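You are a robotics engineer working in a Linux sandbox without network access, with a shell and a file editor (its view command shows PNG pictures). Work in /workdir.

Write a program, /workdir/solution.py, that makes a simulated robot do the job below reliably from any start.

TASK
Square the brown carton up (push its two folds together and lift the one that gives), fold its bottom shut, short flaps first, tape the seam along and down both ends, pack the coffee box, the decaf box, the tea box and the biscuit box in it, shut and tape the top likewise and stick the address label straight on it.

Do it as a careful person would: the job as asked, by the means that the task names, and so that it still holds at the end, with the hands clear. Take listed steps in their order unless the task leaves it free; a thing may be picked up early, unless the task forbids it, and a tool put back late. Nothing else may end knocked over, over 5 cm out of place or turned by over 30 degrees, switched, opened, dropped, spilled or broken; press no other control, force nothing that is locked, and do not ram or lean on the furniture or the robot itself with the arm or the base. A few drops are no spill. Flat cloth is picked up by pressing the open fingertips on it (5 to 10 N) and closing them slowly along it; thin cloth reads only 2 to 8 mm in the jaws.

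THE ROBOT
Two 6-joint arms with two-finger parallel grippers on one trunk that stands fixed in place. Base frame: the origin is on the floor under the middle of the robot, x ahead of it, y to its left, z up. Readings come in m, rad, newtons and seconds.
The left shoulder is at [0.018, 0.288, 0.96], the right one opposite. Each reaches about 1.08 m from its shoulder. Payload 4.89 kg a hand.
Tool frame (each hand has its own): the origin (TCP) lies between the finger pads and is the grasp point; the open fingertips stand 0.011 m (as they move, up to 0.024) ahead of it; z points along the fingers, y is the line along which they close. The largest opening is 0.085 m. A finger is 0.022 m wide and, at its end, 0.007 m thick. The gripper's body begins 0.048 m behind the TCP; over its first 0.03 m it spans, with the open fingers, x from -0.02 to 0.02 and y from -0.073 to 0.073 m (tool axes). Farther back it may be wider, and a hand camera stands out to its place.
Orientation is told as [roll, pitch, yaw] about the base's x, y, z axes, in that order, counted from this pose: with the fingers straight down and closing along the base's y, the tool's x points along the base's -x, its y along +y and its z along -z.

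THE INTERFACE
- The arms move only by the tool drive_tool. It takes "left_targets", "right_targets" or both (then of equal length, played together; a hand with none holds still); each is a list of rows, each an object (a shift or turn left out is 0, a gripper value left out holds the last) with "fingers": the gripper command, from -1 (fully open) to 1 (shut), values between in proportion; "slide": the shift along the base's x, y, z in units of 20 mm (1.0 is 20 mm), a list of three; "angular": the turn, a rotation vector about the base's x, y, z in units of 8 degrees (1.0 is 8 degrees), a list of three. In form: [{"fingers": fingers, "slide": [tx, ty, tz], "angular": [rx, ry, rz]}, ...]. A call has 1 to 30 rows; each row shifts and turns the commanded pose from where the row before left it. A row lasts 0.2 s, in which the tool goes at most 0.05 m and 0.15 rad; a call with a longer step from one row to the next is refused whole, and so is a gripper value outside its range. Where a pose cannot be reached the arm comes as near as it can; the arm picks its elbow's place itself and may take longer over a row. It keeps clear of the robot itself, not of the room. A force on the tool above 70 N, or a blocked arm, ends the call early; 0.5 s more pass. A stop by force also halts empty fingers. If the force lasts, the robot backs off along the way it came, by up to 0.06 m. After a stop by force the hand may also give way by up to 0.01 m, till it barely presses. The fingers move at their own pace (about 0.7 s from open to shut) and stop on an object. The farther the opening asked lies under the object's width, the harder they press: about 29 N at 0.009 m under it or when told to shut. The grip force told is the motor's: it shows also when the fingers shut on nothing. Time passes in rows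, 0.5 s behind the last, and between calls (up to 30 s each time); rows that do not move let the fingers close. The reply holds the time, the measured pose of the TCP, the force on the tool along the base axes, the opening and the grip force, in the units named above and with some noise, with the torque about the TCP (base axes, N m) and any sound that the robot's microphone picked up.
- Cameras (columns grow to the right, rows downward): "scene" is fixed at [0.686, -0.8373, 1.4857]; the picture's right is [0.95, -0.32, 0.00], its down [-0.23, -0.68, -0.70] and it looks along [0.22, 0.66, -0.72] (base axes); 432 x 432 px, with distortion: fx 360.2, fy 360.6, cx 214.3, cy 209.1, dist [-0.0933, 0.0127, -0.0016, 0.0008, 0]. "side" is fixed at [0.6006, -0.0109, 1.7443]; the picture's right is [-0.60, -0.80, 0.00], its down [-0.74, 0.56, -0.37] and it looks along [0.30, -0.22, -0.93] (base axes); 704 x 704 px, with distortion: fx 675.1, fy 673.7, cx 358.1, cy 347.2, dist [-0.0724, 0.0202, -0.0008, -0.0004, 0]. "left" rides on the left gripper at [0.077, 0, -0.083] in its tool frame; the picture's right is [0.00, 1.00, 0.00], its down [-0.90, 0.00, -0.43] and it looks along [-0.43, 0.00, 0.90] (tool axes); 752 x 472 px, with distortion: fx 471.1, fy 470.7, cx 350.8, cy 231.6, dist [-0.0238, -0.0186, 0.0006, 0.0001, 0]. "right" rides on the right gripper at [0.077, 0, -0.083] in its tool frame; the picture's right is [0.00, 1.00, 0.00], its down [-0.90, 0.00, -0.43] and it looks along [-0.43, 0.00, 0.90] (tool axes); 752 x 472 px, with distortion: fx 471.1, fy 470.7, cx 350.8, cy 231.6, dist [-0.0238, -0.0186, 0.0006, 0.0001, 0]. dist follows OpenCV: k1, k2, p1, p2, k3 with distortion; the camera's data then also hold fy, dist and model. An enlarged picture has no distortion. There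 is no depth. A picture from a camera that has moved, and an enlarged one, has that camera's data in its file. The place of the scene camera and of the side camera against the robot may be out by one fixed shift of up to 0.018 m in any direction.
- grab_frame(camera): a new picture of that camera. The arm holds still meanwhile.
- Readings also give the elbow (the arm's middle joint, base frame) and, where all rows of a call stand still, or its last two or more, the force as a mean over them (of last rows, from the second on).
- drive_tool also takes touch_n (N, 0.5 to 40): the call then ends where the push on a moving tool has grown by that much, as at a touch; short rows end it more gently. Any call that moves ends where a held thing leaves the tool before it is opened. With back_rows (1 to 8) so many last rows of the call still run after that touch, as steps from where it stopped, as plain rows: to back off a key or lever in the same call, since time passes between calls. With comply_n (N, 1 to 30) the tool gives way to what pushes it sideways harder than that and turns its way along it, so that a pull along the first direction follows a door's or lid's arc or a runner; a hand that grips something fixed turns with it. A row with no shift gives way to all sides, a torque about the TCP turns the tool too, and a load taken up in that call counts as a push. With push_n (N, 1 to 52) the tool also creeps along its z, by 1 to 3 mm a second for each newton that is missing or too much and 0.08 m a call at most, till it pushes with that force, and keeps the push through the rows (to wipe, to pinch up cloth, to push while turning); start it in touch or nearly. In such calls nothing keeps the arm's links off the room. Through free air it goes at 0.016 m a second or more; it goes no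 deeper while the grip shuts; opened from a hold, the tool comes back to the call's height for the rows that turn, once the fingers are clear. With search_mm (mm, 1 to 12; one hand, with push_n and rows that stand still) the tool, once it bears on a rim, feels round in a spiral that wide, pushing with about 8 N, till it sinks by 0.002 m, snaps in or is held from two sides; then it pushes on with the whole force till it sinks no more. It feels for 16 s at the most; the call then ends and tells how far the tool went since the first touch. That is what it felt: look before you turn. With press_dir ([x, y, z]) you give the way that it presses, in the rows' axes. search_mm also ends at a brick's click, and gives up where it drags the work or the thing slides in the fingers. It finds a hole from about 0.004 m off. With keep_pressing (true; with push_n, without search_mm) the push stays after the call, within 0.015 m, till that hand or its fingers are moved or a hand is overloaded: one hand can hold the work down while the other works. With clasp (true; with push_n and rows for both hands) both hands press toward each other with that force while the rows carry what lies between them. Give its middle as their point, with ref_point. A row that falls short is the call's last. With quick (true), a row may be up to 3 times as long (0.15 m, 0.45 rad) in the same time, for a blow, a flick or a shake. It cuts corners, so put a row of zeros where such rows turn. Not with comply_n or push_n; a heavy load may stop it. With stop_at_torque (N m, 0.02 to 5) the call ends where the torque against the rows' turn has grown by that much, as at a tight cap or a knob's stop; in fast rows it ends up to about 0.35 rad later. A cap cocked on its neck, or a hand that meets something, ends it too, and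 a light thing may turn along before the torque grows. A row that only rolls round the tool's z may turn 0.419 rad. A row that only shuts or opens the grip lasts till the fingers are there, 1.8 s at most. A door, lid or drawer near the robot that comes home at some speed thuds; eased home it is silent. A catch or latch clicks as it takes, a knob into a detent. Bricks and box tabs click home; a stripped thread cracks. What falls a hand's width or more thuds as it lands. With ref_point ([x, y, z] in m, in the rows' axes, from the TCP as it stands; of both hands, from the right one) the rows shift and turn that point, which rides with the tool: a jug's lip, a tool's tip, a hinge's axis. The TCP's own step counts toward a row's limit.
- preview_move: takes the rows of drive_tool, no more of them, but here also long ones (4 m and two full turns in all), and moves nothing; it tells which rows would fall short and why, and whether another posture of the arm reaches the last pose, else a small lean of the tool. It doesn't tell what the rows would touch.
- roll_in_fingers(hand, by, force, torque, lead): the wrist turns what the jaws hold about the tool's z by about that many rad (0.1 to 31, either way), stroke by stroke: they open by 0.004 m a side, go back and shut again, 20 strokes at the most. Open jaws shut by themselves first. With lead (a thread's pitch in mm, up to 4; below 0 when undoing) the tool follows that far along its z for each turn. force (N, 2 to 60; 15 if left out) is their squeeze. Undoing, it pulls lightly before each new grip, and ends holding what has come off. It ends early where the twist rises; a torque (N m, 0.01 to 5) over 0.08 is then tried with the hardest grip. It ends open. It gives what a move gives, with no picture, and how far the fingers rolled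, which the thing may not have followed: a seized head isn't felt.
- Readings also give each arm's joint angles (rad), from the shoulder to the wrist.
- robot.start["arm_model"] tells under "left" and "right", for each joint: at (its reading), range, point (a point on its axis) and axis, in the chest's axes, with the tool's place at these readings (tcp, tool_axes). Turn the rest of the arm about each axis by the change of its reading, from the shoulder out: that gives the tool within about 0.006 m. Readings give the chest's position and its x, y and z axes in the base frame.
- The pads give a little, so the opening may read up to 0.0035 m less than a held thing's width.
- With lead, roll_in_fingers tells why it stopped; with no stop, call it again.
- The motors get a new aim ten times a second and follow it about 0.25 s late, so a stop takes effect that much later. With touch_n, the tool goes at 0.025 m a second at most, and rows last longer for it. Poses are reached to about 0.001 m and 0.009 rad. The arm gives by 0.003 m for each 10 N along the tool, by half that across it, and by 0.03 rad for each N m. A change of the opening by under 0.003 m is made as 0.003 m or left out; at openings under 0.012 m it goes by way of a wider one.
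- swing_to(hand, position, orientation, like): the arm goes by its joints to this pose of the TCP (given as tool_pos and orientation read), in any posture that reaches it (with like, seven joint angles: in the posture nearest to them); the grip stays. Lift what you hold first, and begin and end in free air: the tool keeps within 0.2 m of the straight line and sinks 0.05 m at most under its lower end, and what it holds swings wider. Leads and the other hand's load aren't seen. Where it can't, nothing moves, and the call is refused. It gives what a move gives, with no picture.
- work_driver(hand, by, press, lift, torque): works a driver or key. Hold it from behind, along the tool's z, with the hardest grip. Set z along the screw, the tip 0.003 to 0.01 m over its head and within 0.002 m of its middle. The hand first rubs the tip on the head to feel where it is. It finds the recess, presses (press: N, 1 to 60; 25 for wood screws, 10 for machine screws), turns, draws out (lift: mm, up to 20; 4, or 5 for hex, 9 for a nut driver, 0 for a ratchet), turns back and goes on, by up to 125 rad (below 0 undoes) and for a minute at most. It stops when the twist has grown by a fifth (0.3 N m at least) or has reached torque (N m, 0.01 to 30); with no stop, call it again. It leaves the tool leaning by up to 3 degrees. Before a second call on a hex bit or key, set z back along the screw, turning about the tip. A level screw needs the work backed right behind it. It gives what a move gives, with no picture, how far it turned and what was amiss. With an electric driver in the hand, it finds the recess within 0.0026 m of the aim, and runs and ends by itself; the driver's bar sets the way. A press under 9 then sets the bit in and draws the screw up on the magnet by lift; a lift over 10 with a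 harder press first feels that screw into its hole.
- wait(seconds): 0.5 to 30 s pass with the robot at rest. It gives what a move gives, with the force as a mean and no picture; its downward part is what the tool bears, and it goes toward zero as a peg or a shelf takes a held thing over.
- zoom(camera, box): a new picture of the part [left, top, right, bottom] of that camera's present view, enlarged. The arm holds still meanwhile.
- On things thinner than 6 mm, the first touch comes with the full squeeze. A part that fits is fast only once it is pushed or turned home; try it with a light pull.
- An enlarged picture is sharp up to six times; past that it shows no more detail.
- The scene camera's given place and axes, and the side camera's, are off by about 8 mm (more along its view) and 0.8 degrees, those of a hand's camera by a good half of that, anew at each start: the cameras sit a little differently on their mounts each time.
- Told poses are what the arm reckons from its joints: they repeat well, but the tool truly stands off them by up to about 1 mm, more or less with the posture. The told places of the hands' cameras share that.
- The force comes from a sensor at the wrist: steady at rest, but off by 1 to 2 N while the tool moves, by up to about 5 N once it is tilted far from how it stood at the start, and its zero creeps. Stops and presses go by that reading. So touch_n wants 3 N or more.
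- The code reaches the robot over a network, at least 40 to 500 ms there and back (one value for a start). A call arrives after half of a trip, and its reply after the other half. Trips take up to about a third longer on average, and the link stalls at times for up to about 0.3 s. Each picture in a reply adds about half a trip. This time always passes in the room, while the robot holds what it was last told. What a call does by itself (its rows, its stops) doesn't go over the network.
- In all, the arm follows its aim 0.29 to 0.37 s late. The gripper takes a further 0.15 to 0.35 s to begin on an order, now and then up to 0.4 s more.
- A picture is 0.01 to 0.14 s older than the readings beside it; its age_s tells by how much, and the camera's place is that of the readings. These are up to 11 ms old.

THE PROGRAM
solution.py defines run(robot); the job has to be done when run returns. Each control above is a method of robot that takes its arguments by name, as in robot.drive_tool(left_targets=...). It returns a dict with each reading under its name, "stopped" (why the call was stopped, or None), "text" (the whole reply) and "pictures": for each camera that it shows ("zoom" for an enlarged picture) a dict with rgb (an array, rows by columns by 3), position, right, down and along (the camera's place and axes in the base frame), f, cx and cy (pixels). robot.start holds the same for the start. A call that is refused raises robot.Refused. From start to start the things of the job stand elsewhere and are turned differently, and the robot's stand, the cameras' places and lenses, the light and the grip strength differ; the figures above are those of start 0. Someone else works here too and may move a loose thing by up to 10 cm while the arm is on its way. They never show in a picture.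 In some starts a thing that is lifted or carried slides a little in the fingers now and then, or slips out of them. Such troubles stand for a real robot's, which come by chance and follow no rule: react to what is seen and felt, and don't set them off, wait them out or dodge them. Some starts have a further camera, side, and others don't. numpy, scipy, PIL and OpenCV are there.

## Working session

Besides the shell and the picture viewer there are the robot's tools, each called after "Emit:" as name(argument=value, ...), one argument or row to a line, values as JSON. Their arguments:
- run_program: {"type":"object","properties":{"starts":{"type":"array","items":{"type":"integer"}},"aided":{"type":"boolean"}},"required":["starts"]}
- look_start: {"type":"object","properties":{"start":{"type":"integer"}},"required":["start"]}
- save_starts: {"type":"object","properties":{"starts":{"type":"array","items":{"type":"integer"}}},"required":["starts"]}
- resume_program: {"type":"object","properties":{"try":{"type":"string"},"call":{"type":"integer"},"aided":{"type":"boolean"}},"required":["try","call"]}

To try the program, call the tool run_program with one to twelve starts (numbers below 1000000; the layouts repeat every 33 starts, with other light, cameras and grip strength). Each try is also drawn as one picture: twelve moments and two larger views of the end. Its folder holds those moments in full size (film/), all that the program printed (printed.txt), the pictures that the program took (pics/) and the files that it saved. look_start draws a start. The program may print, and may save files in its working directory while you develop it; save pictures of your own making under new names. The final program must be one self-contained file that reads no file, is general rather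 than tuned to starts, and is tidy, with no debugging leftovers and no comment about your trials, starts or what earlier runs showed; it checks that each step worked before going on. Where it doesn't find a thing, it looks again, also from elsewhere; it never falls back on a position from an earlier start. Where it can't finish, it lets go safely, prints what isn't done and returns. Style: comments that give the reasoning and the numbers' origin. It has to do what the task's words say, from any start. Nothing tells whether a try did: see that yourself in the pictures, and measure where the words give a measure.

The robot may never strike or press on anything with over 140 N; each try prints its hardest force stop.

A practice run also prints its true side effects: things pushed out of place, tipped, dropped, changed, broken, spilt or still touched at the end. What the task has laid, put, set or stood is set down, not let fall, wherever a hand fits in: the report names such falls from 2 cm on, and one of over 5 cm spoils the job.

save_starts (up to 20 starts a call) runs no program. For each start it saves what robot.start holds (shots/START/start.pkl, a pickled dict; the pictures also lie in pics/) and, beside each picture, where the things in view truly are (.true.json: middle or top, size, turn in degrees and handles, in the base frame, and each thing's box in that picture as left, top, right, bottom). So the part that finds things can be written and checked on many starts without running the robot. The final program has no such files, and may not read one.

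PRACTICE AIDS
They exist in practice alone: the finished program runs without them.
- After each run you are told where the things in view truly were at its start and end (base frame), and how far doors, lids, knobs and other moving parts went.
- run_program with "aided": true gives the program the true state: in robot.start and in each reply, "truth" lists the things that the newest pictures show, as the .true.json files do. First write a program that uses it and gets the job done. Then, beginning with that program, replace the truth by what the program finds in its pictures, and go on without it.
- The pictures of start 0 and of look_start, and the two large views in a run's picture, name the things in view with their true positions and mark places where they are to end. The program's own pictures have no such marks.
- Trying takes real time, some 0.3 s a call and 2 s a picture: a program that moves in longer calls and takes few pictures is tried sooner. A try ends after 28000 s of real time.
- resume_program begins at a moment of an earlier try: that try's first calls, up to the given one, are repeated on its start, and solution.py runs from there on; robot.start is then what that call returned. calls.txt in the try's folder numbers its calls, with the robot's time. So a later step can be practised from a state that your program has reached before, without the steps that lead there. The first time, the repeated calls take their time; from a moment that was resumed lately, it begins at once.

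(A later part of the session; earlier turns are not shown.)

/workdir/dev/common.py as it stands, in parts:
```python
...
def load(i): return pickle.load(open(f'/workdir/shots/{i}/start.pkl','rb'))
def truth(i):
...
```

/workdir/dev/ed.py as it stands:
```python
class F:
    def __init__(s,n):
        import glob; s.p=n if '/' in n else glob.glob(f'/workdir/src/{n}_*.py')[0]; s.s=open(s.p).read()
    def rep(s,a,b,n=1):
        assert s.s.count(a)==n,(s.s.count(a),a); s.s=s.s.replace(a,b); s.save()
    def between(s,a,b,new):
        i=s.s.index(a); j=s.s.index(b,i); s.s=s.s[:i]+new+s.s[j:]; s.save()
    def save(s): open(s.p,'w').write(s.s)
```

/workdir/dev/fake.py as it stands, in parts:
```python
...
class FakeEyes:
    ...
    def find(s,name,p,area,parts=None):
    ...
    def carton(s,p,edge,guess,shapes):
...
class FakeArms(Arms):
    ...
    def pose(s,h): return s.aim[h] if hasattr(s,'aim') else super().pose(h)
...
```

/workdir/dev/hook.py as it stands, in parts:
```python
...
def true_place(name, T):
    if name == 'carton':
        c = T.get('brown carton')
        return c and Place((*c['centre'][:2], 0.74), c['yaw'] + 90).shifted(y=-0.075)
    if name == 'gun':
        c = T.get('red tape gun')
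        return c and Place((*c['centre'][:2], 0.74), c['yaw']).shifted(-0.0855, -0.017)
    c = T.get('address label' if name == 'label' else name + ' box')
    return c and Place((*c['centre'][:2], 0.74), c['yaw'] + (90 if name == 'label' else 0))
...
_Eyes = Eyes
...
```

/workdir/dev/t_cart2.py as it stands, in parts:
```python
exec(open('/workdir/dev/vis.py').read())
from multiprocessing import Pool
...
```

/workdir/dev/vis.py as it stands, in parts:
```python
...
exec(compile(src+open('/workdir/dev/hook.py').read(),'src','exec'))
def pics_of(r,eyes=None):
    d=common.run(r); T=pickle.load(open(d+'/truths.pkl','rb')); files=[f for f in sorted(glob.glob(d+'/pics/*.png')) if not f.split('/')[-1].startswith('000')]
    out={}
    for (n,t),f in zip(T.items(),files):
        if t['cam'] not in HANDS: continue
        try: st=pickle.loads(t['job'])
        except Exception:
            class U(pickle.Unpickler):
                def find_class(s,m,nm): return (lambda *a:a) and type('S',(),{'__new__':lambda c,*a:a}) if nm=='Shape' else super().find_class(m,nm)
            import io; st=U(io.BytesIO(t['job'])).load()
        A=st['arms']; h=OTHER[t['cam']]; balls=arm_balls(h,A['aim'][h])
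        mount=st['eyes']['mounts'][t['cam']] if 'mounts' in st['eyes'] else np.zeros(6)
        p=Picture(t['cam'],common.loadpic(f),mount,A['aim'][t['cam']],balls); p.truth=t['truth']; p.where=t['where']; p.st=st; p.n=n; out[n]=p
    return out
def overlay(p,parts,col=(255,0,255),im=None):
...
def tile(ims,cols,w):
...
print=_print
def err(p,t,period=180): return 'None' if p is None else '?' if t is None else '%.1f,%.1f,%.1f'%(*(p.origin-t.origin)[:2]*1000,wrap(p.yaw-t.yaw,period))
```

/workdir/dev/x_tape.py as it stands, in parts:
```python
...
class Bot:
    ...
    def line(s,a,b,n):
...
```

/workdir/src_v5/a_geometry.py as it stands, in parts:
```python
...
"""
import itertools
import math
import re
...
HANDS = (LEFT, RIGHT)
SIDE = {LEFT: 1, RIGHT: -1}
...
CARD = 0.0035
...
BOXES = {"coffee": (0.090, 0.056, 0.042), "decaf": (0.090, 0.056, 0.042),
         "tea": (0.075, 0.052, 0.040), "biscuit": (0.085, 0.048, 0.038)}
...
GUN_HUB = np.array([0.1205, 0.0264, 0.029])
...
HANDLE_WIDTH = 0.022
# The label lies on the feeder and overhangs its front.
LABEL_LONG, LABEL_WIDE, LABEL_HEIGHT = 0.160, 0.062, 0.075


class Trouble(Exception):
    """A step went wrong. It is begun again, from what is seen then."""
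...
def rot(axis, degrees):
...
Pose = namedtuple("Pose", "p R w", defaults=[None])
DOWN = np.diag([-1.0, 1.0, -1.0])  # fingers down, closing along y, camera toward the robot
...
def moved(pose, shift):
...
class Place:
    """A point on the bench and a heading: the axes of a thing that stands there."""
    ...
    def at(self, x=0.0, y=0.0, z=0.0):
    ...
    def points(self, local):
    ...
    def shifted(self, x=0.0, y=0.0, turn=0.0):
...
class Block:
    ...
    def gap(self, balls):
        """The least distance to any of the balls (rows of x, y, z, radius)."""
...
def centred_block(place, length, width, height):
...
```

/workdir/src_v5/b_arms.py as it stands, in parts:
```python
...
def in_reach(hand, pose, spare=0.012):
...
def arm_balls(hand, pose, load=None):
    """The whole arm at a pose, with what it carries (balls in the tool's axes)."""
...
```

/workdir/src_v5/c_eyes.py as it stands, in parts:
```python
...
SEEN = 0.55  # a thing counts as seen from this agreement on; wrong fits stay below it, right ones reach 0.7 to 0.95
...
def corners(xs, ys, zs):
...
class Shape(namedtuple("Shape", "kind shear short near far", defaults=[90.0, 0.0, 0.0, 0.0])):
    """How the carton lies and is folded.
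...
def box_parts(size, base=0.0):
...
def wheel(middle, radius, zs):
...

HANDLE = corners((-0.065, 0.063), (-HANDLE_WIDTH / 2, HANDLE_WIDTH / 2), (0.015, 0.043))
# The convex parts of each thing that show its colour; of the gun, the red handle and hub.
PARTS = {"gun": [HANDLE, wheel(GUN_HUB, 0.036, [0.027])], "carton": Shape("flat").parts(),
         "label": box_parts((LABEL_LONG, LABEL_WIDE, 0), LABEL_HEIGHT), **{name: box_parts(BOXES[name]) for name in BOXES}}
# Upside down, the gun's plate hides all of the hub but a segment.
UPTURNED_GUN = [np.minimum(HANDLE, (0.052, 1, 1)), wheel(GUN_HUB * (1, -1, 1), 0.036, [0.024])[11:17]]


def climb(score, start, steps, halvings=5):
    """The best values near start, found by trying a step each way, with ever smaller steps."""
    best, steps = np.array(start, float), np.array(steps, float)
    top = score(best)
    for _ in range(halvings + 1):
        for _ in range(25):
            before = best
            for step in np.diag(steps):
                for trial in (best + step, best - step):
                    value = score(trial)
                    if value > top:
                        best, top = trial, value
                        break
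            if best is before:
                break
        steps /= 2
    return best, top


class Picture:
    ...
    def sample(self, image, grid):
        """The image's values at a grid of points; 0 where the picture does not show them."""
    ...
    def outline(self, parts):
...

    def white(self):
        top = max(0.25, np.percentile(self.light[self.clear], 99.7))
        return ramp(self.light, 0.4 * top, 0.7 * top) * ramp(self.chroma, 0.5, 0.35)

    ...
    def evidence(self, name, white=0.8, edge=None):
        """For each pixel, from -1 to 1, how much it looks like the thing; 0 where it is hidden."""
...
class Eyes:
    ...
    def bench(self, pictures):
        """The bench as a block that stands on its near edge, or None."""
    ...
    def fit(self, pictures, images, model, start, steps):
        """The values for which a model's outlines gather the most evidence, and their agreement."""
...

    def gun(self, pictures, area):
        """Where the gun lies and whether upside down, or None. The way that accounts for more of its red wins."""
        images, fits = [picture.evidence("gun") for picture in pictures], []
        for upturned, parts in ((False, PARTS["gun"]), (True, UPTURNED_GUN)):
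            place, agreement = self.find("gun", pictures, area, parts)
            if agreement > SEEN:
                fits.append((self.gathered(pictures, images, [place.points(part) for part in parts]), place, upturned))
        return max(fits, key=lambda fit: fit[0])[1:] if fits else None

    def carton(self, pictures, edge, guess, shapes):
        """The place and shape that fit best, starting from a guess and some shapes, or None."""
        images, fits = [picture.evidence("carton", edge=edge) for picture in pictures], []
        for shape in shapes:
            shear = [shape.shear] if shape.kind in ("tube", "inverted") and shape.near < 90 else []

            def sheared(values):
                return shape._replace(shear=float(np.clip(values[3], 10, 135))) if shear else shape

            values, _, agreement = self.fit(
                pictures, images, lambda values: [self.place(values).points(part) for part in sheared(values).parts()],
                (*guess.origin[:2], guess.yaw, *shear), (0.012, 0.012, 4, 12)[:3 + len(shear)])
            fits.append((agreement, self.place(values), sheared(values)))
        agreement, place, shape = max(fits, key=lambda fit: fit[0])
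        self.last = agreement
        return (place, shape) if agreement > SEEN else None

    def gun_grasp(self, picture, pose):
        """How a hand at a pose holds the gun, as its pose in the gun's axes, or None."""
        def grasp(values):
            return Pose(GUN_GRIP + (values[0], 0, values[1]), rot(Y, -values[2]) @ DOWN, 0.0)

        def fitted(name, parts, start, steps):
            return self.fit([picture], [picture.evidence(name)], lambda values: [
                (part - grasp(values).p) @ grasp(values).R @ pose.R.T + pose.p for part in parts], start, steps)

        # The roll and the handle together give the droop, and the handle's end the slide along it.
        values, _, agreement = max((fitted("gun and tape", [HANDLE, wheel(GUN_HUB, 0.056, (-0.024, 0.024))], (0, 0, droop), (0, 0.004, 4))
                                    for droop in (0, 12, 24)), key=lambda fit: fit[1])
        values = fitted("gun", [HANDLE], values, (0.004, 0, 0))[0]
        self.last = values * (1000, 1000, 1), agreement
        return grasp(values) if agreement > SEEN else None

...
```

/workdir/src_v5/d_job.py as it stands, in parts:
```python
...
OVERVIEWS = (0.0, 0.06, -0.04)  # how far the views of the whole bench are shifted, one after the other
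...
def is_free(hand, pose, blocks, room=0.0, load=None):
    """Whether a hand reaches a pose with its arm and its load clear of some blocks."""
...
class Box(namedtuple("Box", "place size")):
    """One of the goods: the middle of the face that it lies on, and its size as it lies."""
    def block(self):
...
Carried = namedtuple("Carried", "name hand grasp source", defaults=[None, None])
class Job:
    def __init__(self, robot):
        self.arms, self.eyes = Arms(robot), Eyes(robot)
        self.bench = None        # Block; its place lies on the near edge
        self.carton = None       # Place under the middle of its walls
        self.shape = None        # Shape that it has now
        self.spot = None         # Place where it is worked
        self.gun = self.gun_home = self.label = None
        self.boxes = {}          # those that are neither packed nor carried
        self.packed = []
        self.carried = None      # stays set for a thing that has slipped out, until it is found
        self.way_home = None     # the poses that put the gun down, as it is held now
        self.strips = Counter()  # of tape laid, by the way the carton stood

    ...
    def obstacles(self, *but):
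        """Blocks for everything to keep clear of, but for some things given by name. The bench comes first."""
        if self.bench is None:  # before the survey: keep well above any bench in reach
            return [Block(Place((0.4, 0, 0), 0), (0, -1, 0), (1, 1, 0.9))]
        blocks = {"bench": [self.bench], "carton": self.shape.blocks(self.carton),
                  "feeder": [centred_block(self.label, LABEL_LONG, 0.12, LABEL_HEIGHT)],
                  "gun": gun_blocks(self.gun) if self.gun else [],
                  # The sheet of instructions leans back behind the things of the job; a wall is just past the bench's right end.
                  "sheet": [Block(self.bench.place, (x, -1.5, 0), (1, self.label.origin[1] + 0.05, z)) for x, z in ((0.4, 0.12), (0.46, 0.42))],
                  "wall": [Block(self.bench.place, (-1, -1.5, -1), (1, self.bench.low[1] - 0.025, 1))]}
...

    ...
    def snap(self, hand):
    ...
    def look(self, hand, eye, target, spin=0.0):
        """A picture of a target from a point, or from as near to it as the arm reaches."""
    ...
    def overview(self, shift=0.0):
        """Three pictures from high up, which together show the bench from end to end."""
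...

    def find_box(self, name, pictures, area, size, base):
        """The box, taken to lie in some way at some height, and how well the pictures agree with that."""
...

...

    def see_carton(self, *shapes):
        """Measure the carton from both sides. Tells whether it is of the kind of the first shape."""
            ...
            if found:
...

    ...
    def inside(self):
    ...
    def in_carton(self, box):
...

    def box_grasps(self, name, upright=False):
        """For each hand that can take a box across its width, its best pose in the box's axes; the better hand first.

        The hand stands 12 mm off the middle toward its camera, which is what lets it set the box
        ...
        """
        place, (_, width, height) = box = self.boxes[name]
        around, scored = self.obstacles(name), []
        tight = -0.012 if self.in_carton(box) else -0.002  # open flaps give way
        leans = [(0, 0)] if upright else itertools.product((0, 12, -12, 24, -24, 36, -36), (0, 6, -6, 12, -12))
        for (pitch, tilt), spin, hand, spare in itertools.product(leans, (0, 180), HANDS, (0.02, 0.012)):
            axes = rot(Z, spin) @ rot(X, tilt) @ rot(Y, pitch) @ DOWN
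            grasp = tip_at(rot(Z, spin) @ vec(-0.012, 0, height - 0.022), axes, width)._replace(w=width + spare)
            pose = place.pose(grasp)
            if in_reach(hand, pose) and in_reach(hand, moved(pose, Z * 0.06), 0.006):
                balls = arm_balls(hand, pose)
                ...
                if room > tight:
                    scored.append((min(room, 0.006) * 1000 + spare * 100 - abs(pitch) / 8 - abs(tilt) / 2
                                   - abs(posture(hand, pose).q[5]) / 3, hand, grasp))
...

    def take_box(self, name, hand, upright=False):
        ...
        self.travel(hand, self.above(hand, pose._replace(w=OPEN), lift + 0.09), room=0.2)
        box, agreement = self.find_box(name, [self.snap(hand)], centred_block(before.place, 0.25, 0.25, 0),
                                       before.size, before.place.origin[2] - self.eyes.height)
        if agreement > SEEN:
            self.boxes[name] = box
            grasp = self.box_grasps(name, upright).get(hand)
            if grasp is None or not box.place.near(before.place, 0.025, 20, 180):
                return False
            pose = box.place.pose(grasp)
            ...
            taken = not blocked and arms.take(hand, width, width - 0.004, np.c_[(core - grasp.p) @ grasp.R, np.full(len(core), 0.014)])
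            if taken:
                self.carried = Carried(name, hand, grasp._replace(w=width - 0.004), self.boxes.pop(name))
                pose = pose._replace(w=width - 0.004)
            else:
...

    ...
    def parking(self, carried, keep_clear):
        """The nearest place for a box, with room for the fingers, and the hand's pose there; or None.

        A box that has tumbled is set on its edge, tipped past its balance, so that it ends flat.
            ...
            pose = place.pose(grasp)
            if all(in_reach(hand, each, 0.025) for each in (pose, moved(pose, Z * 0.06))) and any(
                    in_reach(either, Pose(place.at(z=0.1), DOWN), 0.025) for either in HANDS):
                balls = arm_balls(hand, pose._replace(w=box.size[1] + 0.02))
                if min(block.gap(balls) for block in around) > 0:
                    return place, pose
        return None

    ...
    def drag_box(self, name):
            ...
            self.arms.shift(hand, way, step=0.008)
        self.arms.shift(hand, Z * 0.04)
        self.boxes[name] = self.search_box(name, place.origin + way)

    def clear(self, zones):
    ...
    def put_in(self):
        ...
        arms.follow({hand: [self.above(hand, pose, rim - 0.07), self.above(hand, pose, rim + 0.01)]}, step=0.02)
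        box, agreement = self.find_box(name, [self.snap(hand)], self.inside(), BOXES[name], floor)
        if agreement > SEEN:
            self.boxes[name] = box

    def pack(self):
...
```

```bash
cd /workdir && cat > /tmp/e1.py <<'E'
exec(open('/workdir/dev/ed.py').read())
a=F('a'); a.rep('import itertools\n','import copy\nimport itertools\n')
c=F('c')
c.rep('''    def white(self):
''','''    def without(self, parts):
        """A copy in which what lies within an outline counts as hidden."""
        picture = copy.copy(self)
        picture.clear = self.clear & (self.outline(parts) == 0)
        return picture

    def white(self):
''')
d=F('d')
d.between('    def find_box(self','    def see_carton(','''    def find_box(self, name, pictures, grounds):
        """The box or None, given pairs of a block over which it may lie and the height of its underside there.

        On its side a box shows nearly the same outline as lying flat, so that has to fit clearly better.
        """
        length, width, height = flat = BOXES[name]
        label = self.label.points(box_parts((LABEL_LONG + 0.01, LABEL_WIDE + 0.01, 0), LABEL_HEIGHT)[0])
        pictures, fits = [picture.without([label]) for picture in pictures], []  # its white would pass for a box's
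        for (area, base), size in itertools.product(grounds, (flat, (length, height, width), (width, height, length))):
            place, agreement = self.eyes.find(name, pictures, area, box_parts(size, base))
            fits.append((agreement - 0.06 * (size != flat), Box(Place(place.at(z=base), place.yaw), size)))
        agreement, box = max(fits, key=lambda fit: fit[0])
        return box if agreement > SEEN else None

    def search_box(self, name, point):
        """Look for a box that may have tumbled, and may lie on card or on another box."""
        is_open = self.shape.kind == "upright"

        def views():
            for near in [point] + [self.carton.origin] * is_open:
                below = Place((*near[:2], self.eyes.height), 0)
                yield ([self.look(hand, below.at(-0.04, SIDE[hand] * 0.06, 0.42), below.at(0.03)) for hand in HANDS],
                       centred_block(below, 0.36, 0.4, 0))
            for shift in OVERVIEWS:
                yield self.overview(shift), self.bench

        for pictures, area in views():
            grounds = [(area, 0)] + [(area, 0.01)] * (self.shape.kind == "flat")
            grounds += [(box.block(), box.size[2]) for other, box in self.boxes.items() if other != name]
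            grounds += [(self.inside(), 2 * CARD + base) for base in (0, BOXES["coffee"][2])] * is_open
            box = self.find_box(name, pictures, grounds)
            if box:
                return box
        raise Trouble(f"the {name} box is not to be seen")

''')
d.rep('''    def box_grasps(self, name, upright=False):
        """For each hand that can take a box across its width, its best pose in the box's axes; the better hand first.
''','''    def box_grasps(self, name, upright=False, box=None, spare=0.0):
        """For each hand that can take a box across its width, its best pose in the box's axes; the better hand first.
''')
d.rep('''        place, (_, width, height) = box = self.boxes[name]
        around, scored = self.obstacles(name), []
        tight = -0.012 if self.in_carton(box) else -0.002  # open flaps give way
''','''        place, (_, width, height) = box = box or self.boxes[name]
        around, scored = self.obstacles(name), []
        # Other boxes give way a little and open flaps more; each time that the hand has met something, it asks for more room.
        tight = spare + 0.004 * min(self.bumps[name], 2) - (0.012 if self.in_carton(box) else 0.002)
''')
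d.rep('''        for (pitch, tilt), spin, hand, spare in itertools.product(leans, (0, 180), HANDS, (0.02, 0.012)):''','''        for (pitch, tilt), spin, hand, wider in itertools.product(leans, (0, 180), HANDS, (0.02, 0.012)):''')
d.rep('._replace(w=width + spare)','._replace(w=width + wider)')
d.rep('''            if in_reach(hand, pose) and in_reach(hand, moved(pose, Z * 0.06), 0.006):''','''            if in_reach(hand, pose, 0.012 + spare) and in_reach(hand, moved(pose, Z * 0.06), 0.006 + spare):''')
d.rep('''min(room, 0.006) * 1000 + spare * 100 -''','''min(room, 0.006) * 1000 + wider * 100 -''')
d.rep('''        box, agreement = self.find_box(name, [self.snap(hand)], centred_block(before.place, 0.25, 0.25, 0),
                                       before.size, before.place.origin[2] - self.eyes.height)
        if agreement > SEEN:
            self.boxes[name] = box
            grasp = self.box_grasps(name, upright).get(hand)
            if grasp is None or not box.place.near(before.place, 0.025, 20, 180):
''','''        box = self.find_box(name, [self.snap(hand)], [(centred_block(before.place, 0.25, 0.25, 0), before.place.origin[2] - self.eyes.height)])
        if box:
            self.boxes[name] = box
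            grasp = self.box_grasps(name, upright).get(hand)
            if grasp is None or box.size != before.size or not box.place.near(before.place, 0.025, 20, 180):
''')
d.rep('''            if taken:
                self.carried = Carried(name, hand, grasp._replace(w=width - 0.004), self.boxes.pop(name))
''','''            self.bumps[name] = self.bumps[name] + 1 if blocked else 0
            if taken:
                self.carried = Carried(name, hand, grasp._replace(w=width - 0.004), self.boxes.pop(name))
''')
d.rep('''        self.packed = []
''','''        self.packed = []
        self.bumps = Counter()   # how often the hand has met something on its way down to each of them
''')
d.rep('''        self.boxes = {}          # those that are neither packed nor carried
        self.packed = []
        self.bumps = Counter()   # how often the hand has met something on its way down to each of them
''','''        self.boxes = {}          # those that are neither packed nor carried
        self.bumps = Counter()   # how often the hand has met something on its way down to each of them
        self.packed = []
''')
d.rep('''"feeder": [centred_block(self.label, LABEL_LONG, 0.12, LABEL_HEIGHT)],''','''"feeder": [centred_block(self.label, LABEL_LONG, FEEDER_WIDE + 0.012, LABEL_HEIGHT + 0.004)],''')
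a.rep('''LABEL_LONG, LABEL_WIDE, LABEL_HEIGHT = 0.160, 0.062, 0.075
''','''LABEL_LONG, LABEL_WIDE, LABEL_HEIGHT = 0.160, 0.062, 0.075
FEEDER_WIDE = 0.12
''')
d.rep('''        """The nearest place for a box, with room for the fingers, and the hand's pose there; or None.
''','''        """The nearest place for a box where it can be taken upright again, and the hand's pose there; or None.
''')
d.rep('''            if all(in_reach(hand, each, 0.025) for each in (pose, moved(pose, Z * 0.06))) and any(
                    in_reach(either, Pose(place.at(z=0.1), DOWN), 0.025) for either in HANDS):
                balls = arm_balls(hand, pose._replace(w=box.size[1] + 0.02))
                if min(block.gap(balls) for block in around) > 0:
                    return place, pose
''','''            if (in_reach(hand, moved(pose, Z * 0.06), 0.025) and is_free(hand, pose._replace(w=box.size[1] + 0.02), around)
                    and self.box_grasps(name, True, Box(place, BOXES[name]), spare=0.01)):
                return place, pose
''')
d.rep('''        self.arms.shift(hand, Z * 0.04)
        self.boxes[name] = self.search_box(name, place.origin + way)
''','''        self.arms.shift(hand, Z * 0.04)
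        self.boxes[name], self.bumps[name] = self.search_box(name, place.origin + way), 0
''')
d.rep('''        box, agreement = self.find_box(name, [self.snap(hand)], self.inside(), BOXES[name], floor)
        if agreement > SEEN:
            self.boxes[name] = box
''','''        self.boxes[name] = self.find_box(name, [self.snap(hand)], [(self.inside(), floor)]) or self.boxes[name]
''')
E
python3 /tmp/e1.py; grep -n "def is_free" -A4 src/d_job.py; cat dev/fake.py | head -120
```

```text
37:def is_free(hand, pose, blocks, room=0.0, load=None):
38-    """Whether a hand reaches a pose with its arm and its load clear of some blocks."""
39-    return in_reach(hand, pose) and min(block.gap(arm_balls(hand, pose, load)) for block in blocks) > room
40-
41-
"""Kinematics-only stand-in: runs the whole job on the 33 layouts, checks reach and arm gaps."""
import sys,glob,pickle,traceback,time; sys.path.insert(0,'/workdir/dev')
import common
src=''.join(open(f).read() for f in sorted(glob.glob('/workdir/src/[a-d]_*.py')))
exec(compile(src,'src','exec'))
LAY=pickle.load(open('/workdir/dev/lay2.pkl','rb'))
import os
NOISE=float(os.environ.get('NOISE',0)); TILT=float(os.environ.get('TILT',0))
class FakeEyes:
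    def __init__(s,robot): s.job=None; s.height=0.74
    def picture(s,*a): return None
    def bench(s,p): return Block(Place((s.L['edge']+s.rng.uniform(-1.5,0.5)*NOISE,0,0.74),0),(0,s.L['right'],-0.04),(0.8,s.L['left'],0))
    def find(s,name,p,area,parts=None):
        if name=='gun' and area.high[0]<0.5: return Place((*s.L['gun'][:2],0.74),s.L['gun'][2]),0.9-0.5*(parts is UPTURNED_GUN)
        if parts is not None and parts[0][:,2].min()>0.005: return Place((0,0,0.74),0),0.0
        if area.high[0]<0.5: return Place((*area.place.origin[:2],0.74),area.place.yaw or (s.L[name][2] if name in('gun','label') else 0)),0.9
        l=s.L['flat' if name=='carton' else name]; return Place((*(np.array(l[:2])+s.rng.uniform(-1,1,2)*NOISE),0.74),l[2]),0.9
    def gun(s,p,area): return Place((*s.L['gun'][:2],0.74),s.L['gun'][2]),False
    def carton(s,p,edge,guess,shapes):
        if len(shapes)==5: return guess,shapes[s.job.state]
        return guess,shapes[0]
    def gun_grasp(s,p,pose): return Pose(GUN_GRIP,rot(Y,-TILT)@DOWN,0.0)
    def label(s,p,guess,parts): return guess
    def __getattr__(s,n): return lambda *a,**k: True
class FakeArms(Arms):
    def __init__(s,robot):
        super().__init__(robot); s.worst={}; s.stage=''; s.calls=0; s.rows=0; s.w={}
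    def pose(s,h): return s.aim[h] if hasattr(s,'aim') else super().pose(h)
    def force(s,h): return np.zeros(3)
    def opening(s,h):
        if not hasattr(s,'aim'): return OPEN
        w=s.aim[h].w
        return 0.022 if w==0 else w+0.003
    def note(s,k,v):
        if v<dict(slack=0.003,joint=-0.01,arms=0.035).get(k,0.003):
            st=[f for f in traceback.extract_stack() if f.filename=='src' and f.name not in('follow','go','travel','shift','both','drive','above','look','press','dab')][-1]
            k=k+'@'+st.name[:12]
            if v<s.worst.get(k,(9,))[0]: s.worst[k]=(v,st.lineno)
    def _send(s,batch,touch):
        s.heard.add('rip'); s.calls+=1; s.rows+=len(batch)
        for row in batch:
            s.aim.update(row); B={h:arm_balls(h,s.aim[h],s.load[h]) for h in HANDS}
            for h in row:
                k=posture(h,row[h]); s.note('slack',k.slack); s.note('joint',min((k.q-JOINT_LOW).min(),(JOINT_HIGH-k.q).min()))
                if s.job.bench:
                    n=len(hand_balls(row[h].w))+(0 if s.load[h] is None else len(s.load[h]))
                    s.note('arm-obst',min(b.gap(B[h][:-n]) for b in s.job.obstacles()))
                    o=[centred_block(s.job.label,0.1,0.11,LABEL_HEIGHT)]+(gun_blocks(s.job.gun)[1:] if s.job.gun else [])
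                    s.note('hand-fixed',min(b.gap(B[h][-n:]) for b in o))
            if s.job.carried and s.job.carried.name=='gun' and s.aim[RIGHT].p[2]>0.85: s.level=max(getattr(s,'level',0),-s.aim[RIGHT].R[2,2])
            s.note("arms",ball_gap(arm_balls(LEFT,s.aim[LEFT]),arm_balls(RIGHT,s.aim[RIGHT]))); s.note("loads",ball_gap(B[LEFT],B[RIGHT]))
    def feel(s,hand,expected,way,within=0.012,force=4):
        s.go(hand,moved(expected,-way*within),step=0.02); s.go(hand,expected); return 0.0
    def bear(s,hand,pose,way,force,zero,give=GIVE,tries=5):
        s.go(hand,moved(pose,-way*force*GIVE*0.7)); s.pressing[hand]=s.aim[hand]; return 0.0
class Rb: pass
Eyes=FakeEyes; Arms=FakeArms
def one(i):
    r=Rb(); r.start=common.load(i); t=time.time()
    job=Job(r); job.eyes.L=LAY[i]; job.arms.job=job; moves=[]
    for f in ('move_box','drag_box','slide_aside'):
        def wrapf(f,g=getattr(job,f)): return lambda *a:(moves.append(f[0]+(a[0][0] if a else '')),g(*a))[1]
        setattr(job,f,wrapf(f))
    msg='ok'; job.eyes.job=job; job.eyes.rng=np.random.default_rng(i+int(os.environ.get('SEED',0))); job.state=0
    def after(f,st):
        g=getattr(job,f)
        def h(*a):
            r=g(*a); job.state=st(a); return r
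        setattr(job,f,h)
    after('fold_long_flap',lambda a:3); after('lay_tape',lambda a:4); after('tip_over',lambda a:0)
    ru=job.gun_way
    def rolled(*a):
        r=ru(*a); g='g%.0f'%wrap(np.degrees(np.arctan2(-r[11].R[1,0],-r[11].R[0,0]))-a[0].yaw)+'/%.0f'%((r[-1].p-r[11].p)[2]*100) if len(r)>12 else 'gLEVEL'
        if g not in moves: moves.append(g)
        return r
    job.gun_way=rolled
    job.search_box=lambda name,p:Box(Place((*p[:2],0.74),job.boxes[name].place.yaw),BOXES[name])
    try:
        for name,step in job.steps(): step()
    except Trouble as e: msg=f'{name}: {e} '+'>'.join(f.name for f in traceback.extract_tb(e.__traceback__)[1:])
    OK={'arms@fold_short_f':0.008,'arms@fold_long_fl':-0.012,'arms@fold':0.018,'hand-fixed@take_gun':-0.004,'hand-fixed@grip':-0.004,'arms@stick_label':0.028}
    w={k:v for k,v in job.arms.worst.items() if v[0]<OK.get(k,9)}
    return f"{i} e={LAY[i]['edge']:.2f} y0={job.spot.origin[1] if job.spot else 0:.2f} {','.join(moves)} lv={getattr(job.arms,'level',0):.2f} n={job.arms.calls} {time.time()-t:.0f}s "+' '.join(f"{k}:{v[1]}={v[0]*1000:.0f}" for k,v in w.items())+' | '+msg
if __name__=='__main__':
    from multiprocessing import Pool
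    ids=[int(a) for a in sys.argv[1:]] or range(33)
    with Pool(2) as p:
        for o in p.imap(one,ids): print(o,flush=True)
```

```bash
cd /workdir && sed -i 's/def pics_of(r,eyes=None):/def pics_of(r,only=None):/; s/        if t\[.cam.\] not in HANDS: continue/        if t["cam"] not in HANDS or (only and not only(n,t)): continue/' dev/vis.py && grep -E "find gun" runs/053_start50/log.txt runs/054_start50/log.txt runs/051_start65/log.txt -B1 | grep -v "^--" | cut -c1-120 | head -50
```

```text
runs/053_start50/log.txt-[35] PIC right find_gun>look:967
runs/053_start50/log.txt:   find gun (0.870 -0.545 -0.6) err -1,-1,0.4 0.97 [126 22 43]
runs/053_start50/log.txt:   find gun (0.869 -0.545 -1.0) err -2,-1,0.0 0.82 [104 22 43]
runs/053_start50/log.txt-[49] PIC right find_gun>look:967
runs/053_start50/log.txt:   find gun (0.860 -0.541 194.9) err -14,31,-0.1 0.91 [126 22 43]
runs/053_start50/log.txt:   find gun (0.862 -0.541 15.5) err -12,32,0.5 0.83 [104 22 43]
runs/053_start50/log.txt-[51] PIC right find_gun>look:967
runs/053_start50/log.txt:   find gun (0.861 -0.541 14.0) err -12,31,-1.0 0.47 [126 22 43]
runs/053_start50/log.txt:   find gun (0.865 -0.540 15.0) err -8,32,0.0 0.82 [104 22 43]
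runs/053_start50/log.txt-[53] PIC right find_gun>look:967
runs/053_start50/log.txt:   find gun (0.858 -0.540 194.2) err -15,32,-0.8 0.88 [126 22 43]
runs/053_start50/log.txt:   find gun (0.860 -0.539 15.1) err -12,32,0.1 0.81 [104 22 43]
runs/053_start50/log.txt-[55] PIC right find_gun>look:967
runs/053_start50/log.txt:   find gun (0.856 -0.539 14.0) err -16,32,-1.0 0.47 [126 22 43]
runs/053_start50/log.txt:   find gun (0.863 -0.538 14.8) err -9,34,-0.2 0.83 [104 22 43]
runs/054_start50/log.txt-[51] PIC right find_gun>look:976
runs/054_start50/log.txt:   find gun (0.853 -0.544 194.9) err -21,30,-0.1 0.9 [126 22 43]
runs/054_start50/log.txt:   find gun (0.864 -0.541 15.2) err -10,33,0.2 0.83 [104 22 43]
runs/054_start50/log.txt-[65] PIC right find_gun>look:976
runs/054_start50/log.txt:   find gun (0.876 -0.545 14.2) err -1,-1,0.2 0.98 [126 22 43]
runs/054_start50/log.txt:   find gun (0.882 -0.544 14.0) err 6,-0,0.0 0.79 [104 22 43]
runs/054_start50/log.txt-[76] PIC right find_gun>look:976
runs/054_start50/log.txt:   find gun (0.871 -0.546 -0.2) err -0,0,-0.2 0.97 [126 22 43]
runs/054_start50/log.txt:   find gun (0.871 -0.546 -0.8) err -1,-0,-0.8 0.82 [104 22 43]
runs/054_start50/log.txt-[94] PIC right overview>look:976
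runs/054_start50/log.txt:   find gun (0.747 -0.546 356.8) err -127,32,-18.2 0.57 [126 22 43]
runs/054_start50/log.txt:   find gun (0.862 -0.538 14.0) err -12,39,-1.0 0.89 [104 22 43]
runs/054_start50/log.txt-[102] PIC right find_gun>look:976
runs/054_start50/log.txt:   find gun (0.855 -0.536 193.4) err -14,33,-0.6 0.91 [126 22 43]
runs/054_start50/log.txt:   find gun (0.858 -0.535 14.0) err -11,34,0.0 0.83 [104 22 43]
runs/054_start50/log.txt-[116] PIC right find_gun>look:976
runs/054_start50/log.txt:   find gun (0.881 -0.545 13.8) err -0,-0,-0.2 0.97 [126 22 43]
runs/054_start50/log.txt:   find gun (0.888 -0.544 13.8) err 6,1,-0.2 0.8 [104 22 43]
runs/051_start65/log.txt-[390] PIC right find_gun>look:967
runs/051_start65/log.txt:   find gun (1.024 -0.417 306.2) err 1,-0,-0.8 0.95 [126 22 43]
runs/051_start65/log.txt:   find gun (1.026 -0.419 307.1) err 3,-2,0.1 0.79 [104 22 43]
runs/051_start65/log.txt-[392] PIC right find_gun>look:967
runs/051_start65/log.txt:   find gun (1.025 -0.416 306.5) err 2,1,-0.5 0.95 [126 22 43]
runs/051_start65/log.txt:   find gun (1.031 -0.424 307.8) err 8,-7,0.8 0.78 [104 22 43]
runs/051_start65/log.txt-[404] PIC right find_gun>look:967
runs/051_start65/log.txt:   find gun (0.865 -0.666 27.1) err 2,-1,0.1 0.95 [126 22 43]
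runs/051_start65/log.txt:   find gun (0.855 -0.671 207.8) err -8,-6,0.8 0.87 [104 22 43]
```

```bash
cd /workdir && cat > /tmp/t4.py <<'E'
exec(open('/workdir/dev/vis.py').read())
def ortho(p,place,z,flip=1):
    xs,ys=np.arange(-0.09,0.27,0.0005),np.arange(0.1,-0.1,-0.0005)
    g=place.points(np.stack([*np.meshgrid(xs,ys*flip),np.full((len(ys),len(xs)),z)],-1))
    im=p.sample(p.rgb,g).copy()
    for x in np.arange(-0.05,0.26,0.05): cv2.line(im,(int((x+.09)/.0005),0),(int((x+.09)/.0005),400),(0,255,0),1); cv2.putText(im,'%d'%round(x*1000),(int((x+.09)/.0005)+2,12),0,.4,(255,255,255))
    for y in (-.05,0,.05): cv2.line(im,(0,int((.1-y)/.0005)),(720,int((.1-y)/.0005)),(0,255,0),1)
    return im
P=pics_of('054_start50',lambda n,t:n in(51,65,94,102))
def tp(p,s):
    c=p.truth['red tape gun']; print(c); return Place((*c['centre'][:2],0.74),c['yaw']).shifted(-0.0855,-0.017*s)
ims=[ortho(P[51],tp(P[51],-1),0.058,-1),ortho(P[94],tp(P[94],-1),0.058,-1),ortho(P[65],tp(P[65],1),0.053),ortho(P[65],tp(P[65],1),0.003)]
tile(ims,2,720)
E
python3 /tmp/t4.py
```

```text
{'name': 'red tape gun', 'centre': [0.952, -0.535, 0.767], 'size': [0.307, 0.125, 0.058], 'yaw': 15.0, 'tilt': 175, 'foot_top_z': [0.726, 0.809], 'handles': [[0.857, -0.542, 0.761]]}Traceback (most recent call last):
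  File "/tmp/t4.py", line 12, in <module>
    ims=[ortho(P[51],tp(P[51],-1),0.058,-1),ortho(P[94],tp(P[94],-1),0.058,-1),ortho(P[65],tp(P[65],1),0.053),ortho(P[65],tp(P[65],1),0.003)]
                                                        ~~^^^^^^^^^^
  File "/tmp/t4.py", line 11, in tp
    c=p.truth['red tape gun']; print(c); return Place((*c['centre'][:2],0.74),c['yaw']).shifted(-0.0855,-0.017*s)
      ~~~~~~~^^^^^^^^^^^^^^^^
KeyError: 'red tape gun'
```

View /workdir/m.png

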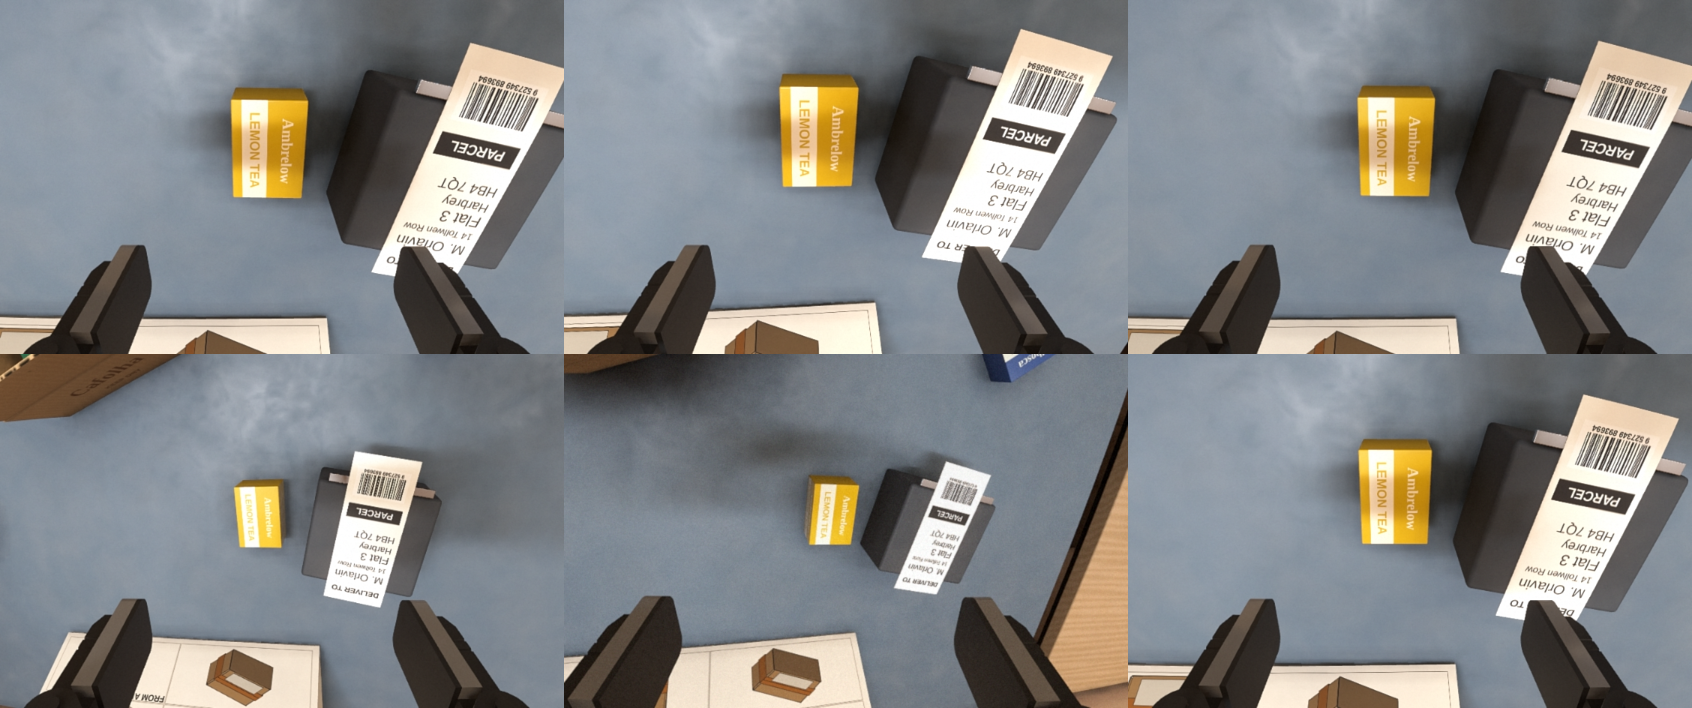

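```bash
cd /workdir && sed -i 's/ortho(P\[94\],tp(P\[94\],-1),0.058,-1)/ortho(P[102],tp(P[102],-1),0.058,-1)/' /tmp/t4.py && python3 /tmp/t4.py && python3 - <<'E'
import pickle
T=pickle.load(open('/workdir/runs/055_start57/truths.pkl','rb'))
print(T[117]['truth'].get('red tape gun'))
E
```

```text
{'name': 'red tape gun', 'centre': [0.952, -0.535, 0.767], 'size': [0.307, 0.125, 0.058], 'yaw': 15.0, 'tilt': 175, 'foot_top_z': [0.726, 0.809], 'handles': [[0.857, -0.542, 0.761]]}
{'name': 'red tape gun', 'centre': [0.948, -0.532, 0.767], 'size': [0.307, 0.125, 0.058], 'yaw': 14.0, 'tilt': 176, 'foot_top_z': [0.727, 0.808], 'handles': [[0.853, -0.537, 0.761]]}
{'name': 'red tape gun', 'centre': [0.955, -0.507, 0.769], 'size': [0.307, 0.125, 0.058], 'yaw': 14.0, 'tilt': 0, 'foot_top_z': [0.74, 0.798], 'handles': [[0.869, -0.547, 0.769]]}
{'name': 'red tape gun', 'centre': [0.955, -0.507, 0.769], 'size': [0.307, 0.125, 0.058], 'yaw': 14.0, 'tilt': 0, 'foot_top_z': [0.74, 0.798], 'handles': [[0.869, -0.547, 0.769]]}
{'name': 'red tape gun', 'centre': [0.825, -0.545, 0.789], 'size': [0.307, 0.125, 0.058], 'yaw': -88.0, 'tilt': 90, 'foot_top_z': [0.676, 0.903], 'handles': [[0.822, -0.452, 0.772]]}
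```

View /workdir/m.png

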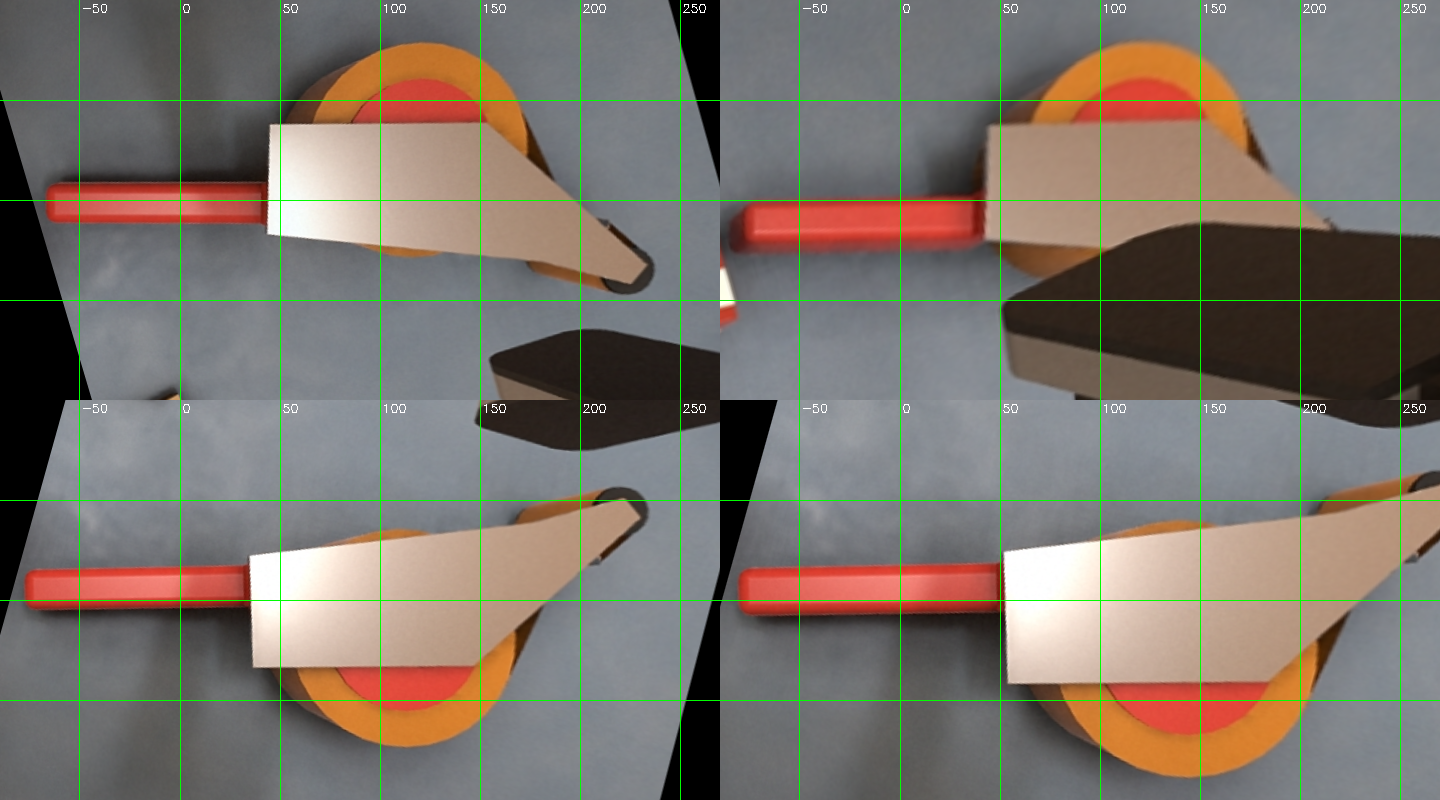

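```bash
cd /workdir && cat > /tmp/e2.py <<'E'
exec(open('/workdir/dev/ed.py').read())
c=F('c')
c.between('HANDLE = corners(','def climb(','''HANDLE = corners((-0.065, 0.063), (-HANDLE_WIDTH / 2, HANDLE_WIDTH / 2), (0.015, 0.043))
ROLL = wheel(GUN_HUB, 0.056, (-0.024, 0.024))
# The convex parts of each thing that show its colour; of the gun, the red handle and hub.
PARTS = {"gun": [HANDLE, wheel(GUN_HUB, 0.036, [0.027])], "carton": Shape("flat").parts(),
         "label": box_parts((LABEL_LONG, LABEL_WIDE, 0), LABEL_HEIGHT), **{name: box_parts(BOXES[name]) for name in BOXES}}
# A gun that has fallen comes to rest in one of these ways: turned so far about its handle, and pitched.
GUN_LIES = {"flat": (0, 0), "upturned": (180, 0), "on its roll": (-90, -22), "on its roller": (90, 7)}


def gun_parts(lie):
    """The handle, the roll, the tape on its way to the roller and the steel plate, as they lie on the bench."""
    tape = np.array([(x, y, z) for x, y in ((0.165, -0.028), (0.226, -0.046)) for z in (0.005, 0.053)])
    plate = np.array([(0.045, -0.017, 0), (0.045, 0.038, 0), (0.153, 0.039, 0), (0.23, -0.037, 0)])
    roll, pitch = GUN_LIES[lie]
    parts = [(part - Z * GUN_HUB[2]) @ (rot(Y, pitch) @ rot(X, roll)).T for part in (HANDLE, ROLL, tape, plate)]
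    return [part - Z * np.vstack(parts)[:, 2].min() for part in parts]


''')
c.between('    def gun(self, pictures, area):','    def carton(self','''    def gun(self, pictures, area):
        """Where the gun lies and in which way, or None. The way that accounts for the most red and orange wins."""
        images = [picture.evidence("gun and tape") for picture in pictures]

        def shown(values, parts):
            """The evidence within the gun's outline, but for what its plate hides."""
            *coloured, plate = map(self.place(values).points, parts)
            outward = np.cross(plate[1] - plate[0], plate[2] - plate[0])
            return np.concatenate([image[picture.clear & (picture.outline(coloured) > picture.outline(
                [plate] * int((picture.position - plate[0]) @ outward > 0)))] for picture, image in zip(pictures, images)])

        handle, fits = self.find("gun", pictures, area, [HANDLE])[0], []
        for lie, turn in itertools.product(GUN_LIES, (0, 180)):
            parts = gun_parts(lie)
            values, total = climb(lambda values: shown(values, parts).sum(), (*handle.origin[:2], handle.yaw + turn), (0.012, 0.012, 6), 3)
            fits.append((total, total / max(len(shown(values, parts)), 1), values, lie))
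        _, filled, values, lie = max(fits, key=lambda fit: fit[0])
        self.last = filled, [int(fit[0]) for fit in fits]
        if lie == "flat":  # the red alone has the sharper edges
            values = self.fit(pictures, [picture.evidence("gun") for picture in pictures],
                              lambda values: list(map(self.place(values).points, PARTS["gun"])), values, (0.004, 0.004, 2))[0]
        return (self.place(values), lie) if filled > SEEN else None

''')
c.rep('[HANDLE, wheel(GUN_HUB, 0.056, (-0.024, 0.024))]','[HANDLE, ROLL]')
E
python3 /tmp/e2.py; cat > /tmp/t5.py <<'E'
exec(open('/workdir/dev/vis.py').read())
ims=[]
for run,ns in [a.split(':') if ':' in a else (a,'') for a in sys.argv[1:]]:
    ns=[int(n) for n in ns.split(',') if n]
    P=pics_of(run,lambda n,t:(n in ns) if ns else 'find_gun' in t['where'])
    for n,p in P.items():
        e=_Eyes(None); vars(e).update(p.st['eyes']); J=p.st['job']
        c=p.position+p.axes[:,2]*(0.74-p.position[2])/p.axes[2,2]
        area=centred_block(Place(c-X*.03,0),.3,.3,0) if 'find_gun' in p.where else J['bench']
        t0=time.time(); r=e.gun([p],area); t=p.truth.get('red tape gun')
        tp=t and Place((*t['handles'][0][:2],.74),t['yaw']).shifted(.0075)
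        print(run,n,t and t['tilt'],r and (r[1],err(r[0],tp,360)),'%.2f'%e.last[0],e.last[1],'%.1fs'%(time.time()-t0))
        if r: ims.append(overlay(p,[r[0].points(q) for q in gun_parts(r[1])]))
tile(ims[:12],4,400)
E
python3 /tmp/t5.py 055_start57:107,117,119,121,123,129,135,139 053_start50 048_start65 048_start46
```

```text
055_start57 107 0 None 0.20 [1040, 6085, 1614, -4836, -813, -2170, -2046, -2364] 0.9s
055_start57 117 90 None 0.35 [3383, -2820, 3630, -1231, 7272, 1555, 2852, 3163] 1.0s
055_start57 119 90 None 0.54 [-7139, 10734, -4266, -3762, -313, 13769, 6617, 11817] 1.0s
055_start57 121 90 None 0.49 [-3870, 4331, -4059, 8972, 0, 20282, 0, 13635] 1.0s
055_start57 123 90 None 0.54 [9995, -6852, 6657, -4432, 13978, 48, 10923, 6649] 1.0s
055_start57 129 None None 0.32 [-3066, -666, -3214, 1206, -4500, 3168, -4602, 90] 0.9s
055_start57 135 90 None 0.53 [-7377, 10558, -4316, -3945, -849, 13517, 7959, 11665] 1.1s
055_start57 139 90 None 0.54 [-7128, 9460, -4537, -3665, -330, 13607, 4959, 10485] 0.9s
053_start50 35 0 None 0.00 [0, 0, 0, 0, 0, 0, 0, 0] 0.7s
053_start50 49 174 None 0.49 [2211, 14239, 2728, -3873, 53, 4163, -1199, 6524] 0.8s
053_start50 51 175 None 0.18 [-22586, 349, 2611, 1031, -10148, -1552, -12857, -1744] 0.8s
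053_start50 53 175 None 0.19 [-20634, 2426, -2756, 2435, -3649, -169, -4956, -750] 0.9s
053_start50 55 176 None 0.29 [1570, -19724, 2699, 4433, -189, -8423, -1677, -10720] 0.8sTraceback (most recent call last):
  File "/tmp/t5.py", line 14, in <module>
    tile(ims[:12],4,400)
    ~~~~^^^^^^^^^^^^^^^^
  File "<string>", line 25, in tile
IndexError: list index out of range
```

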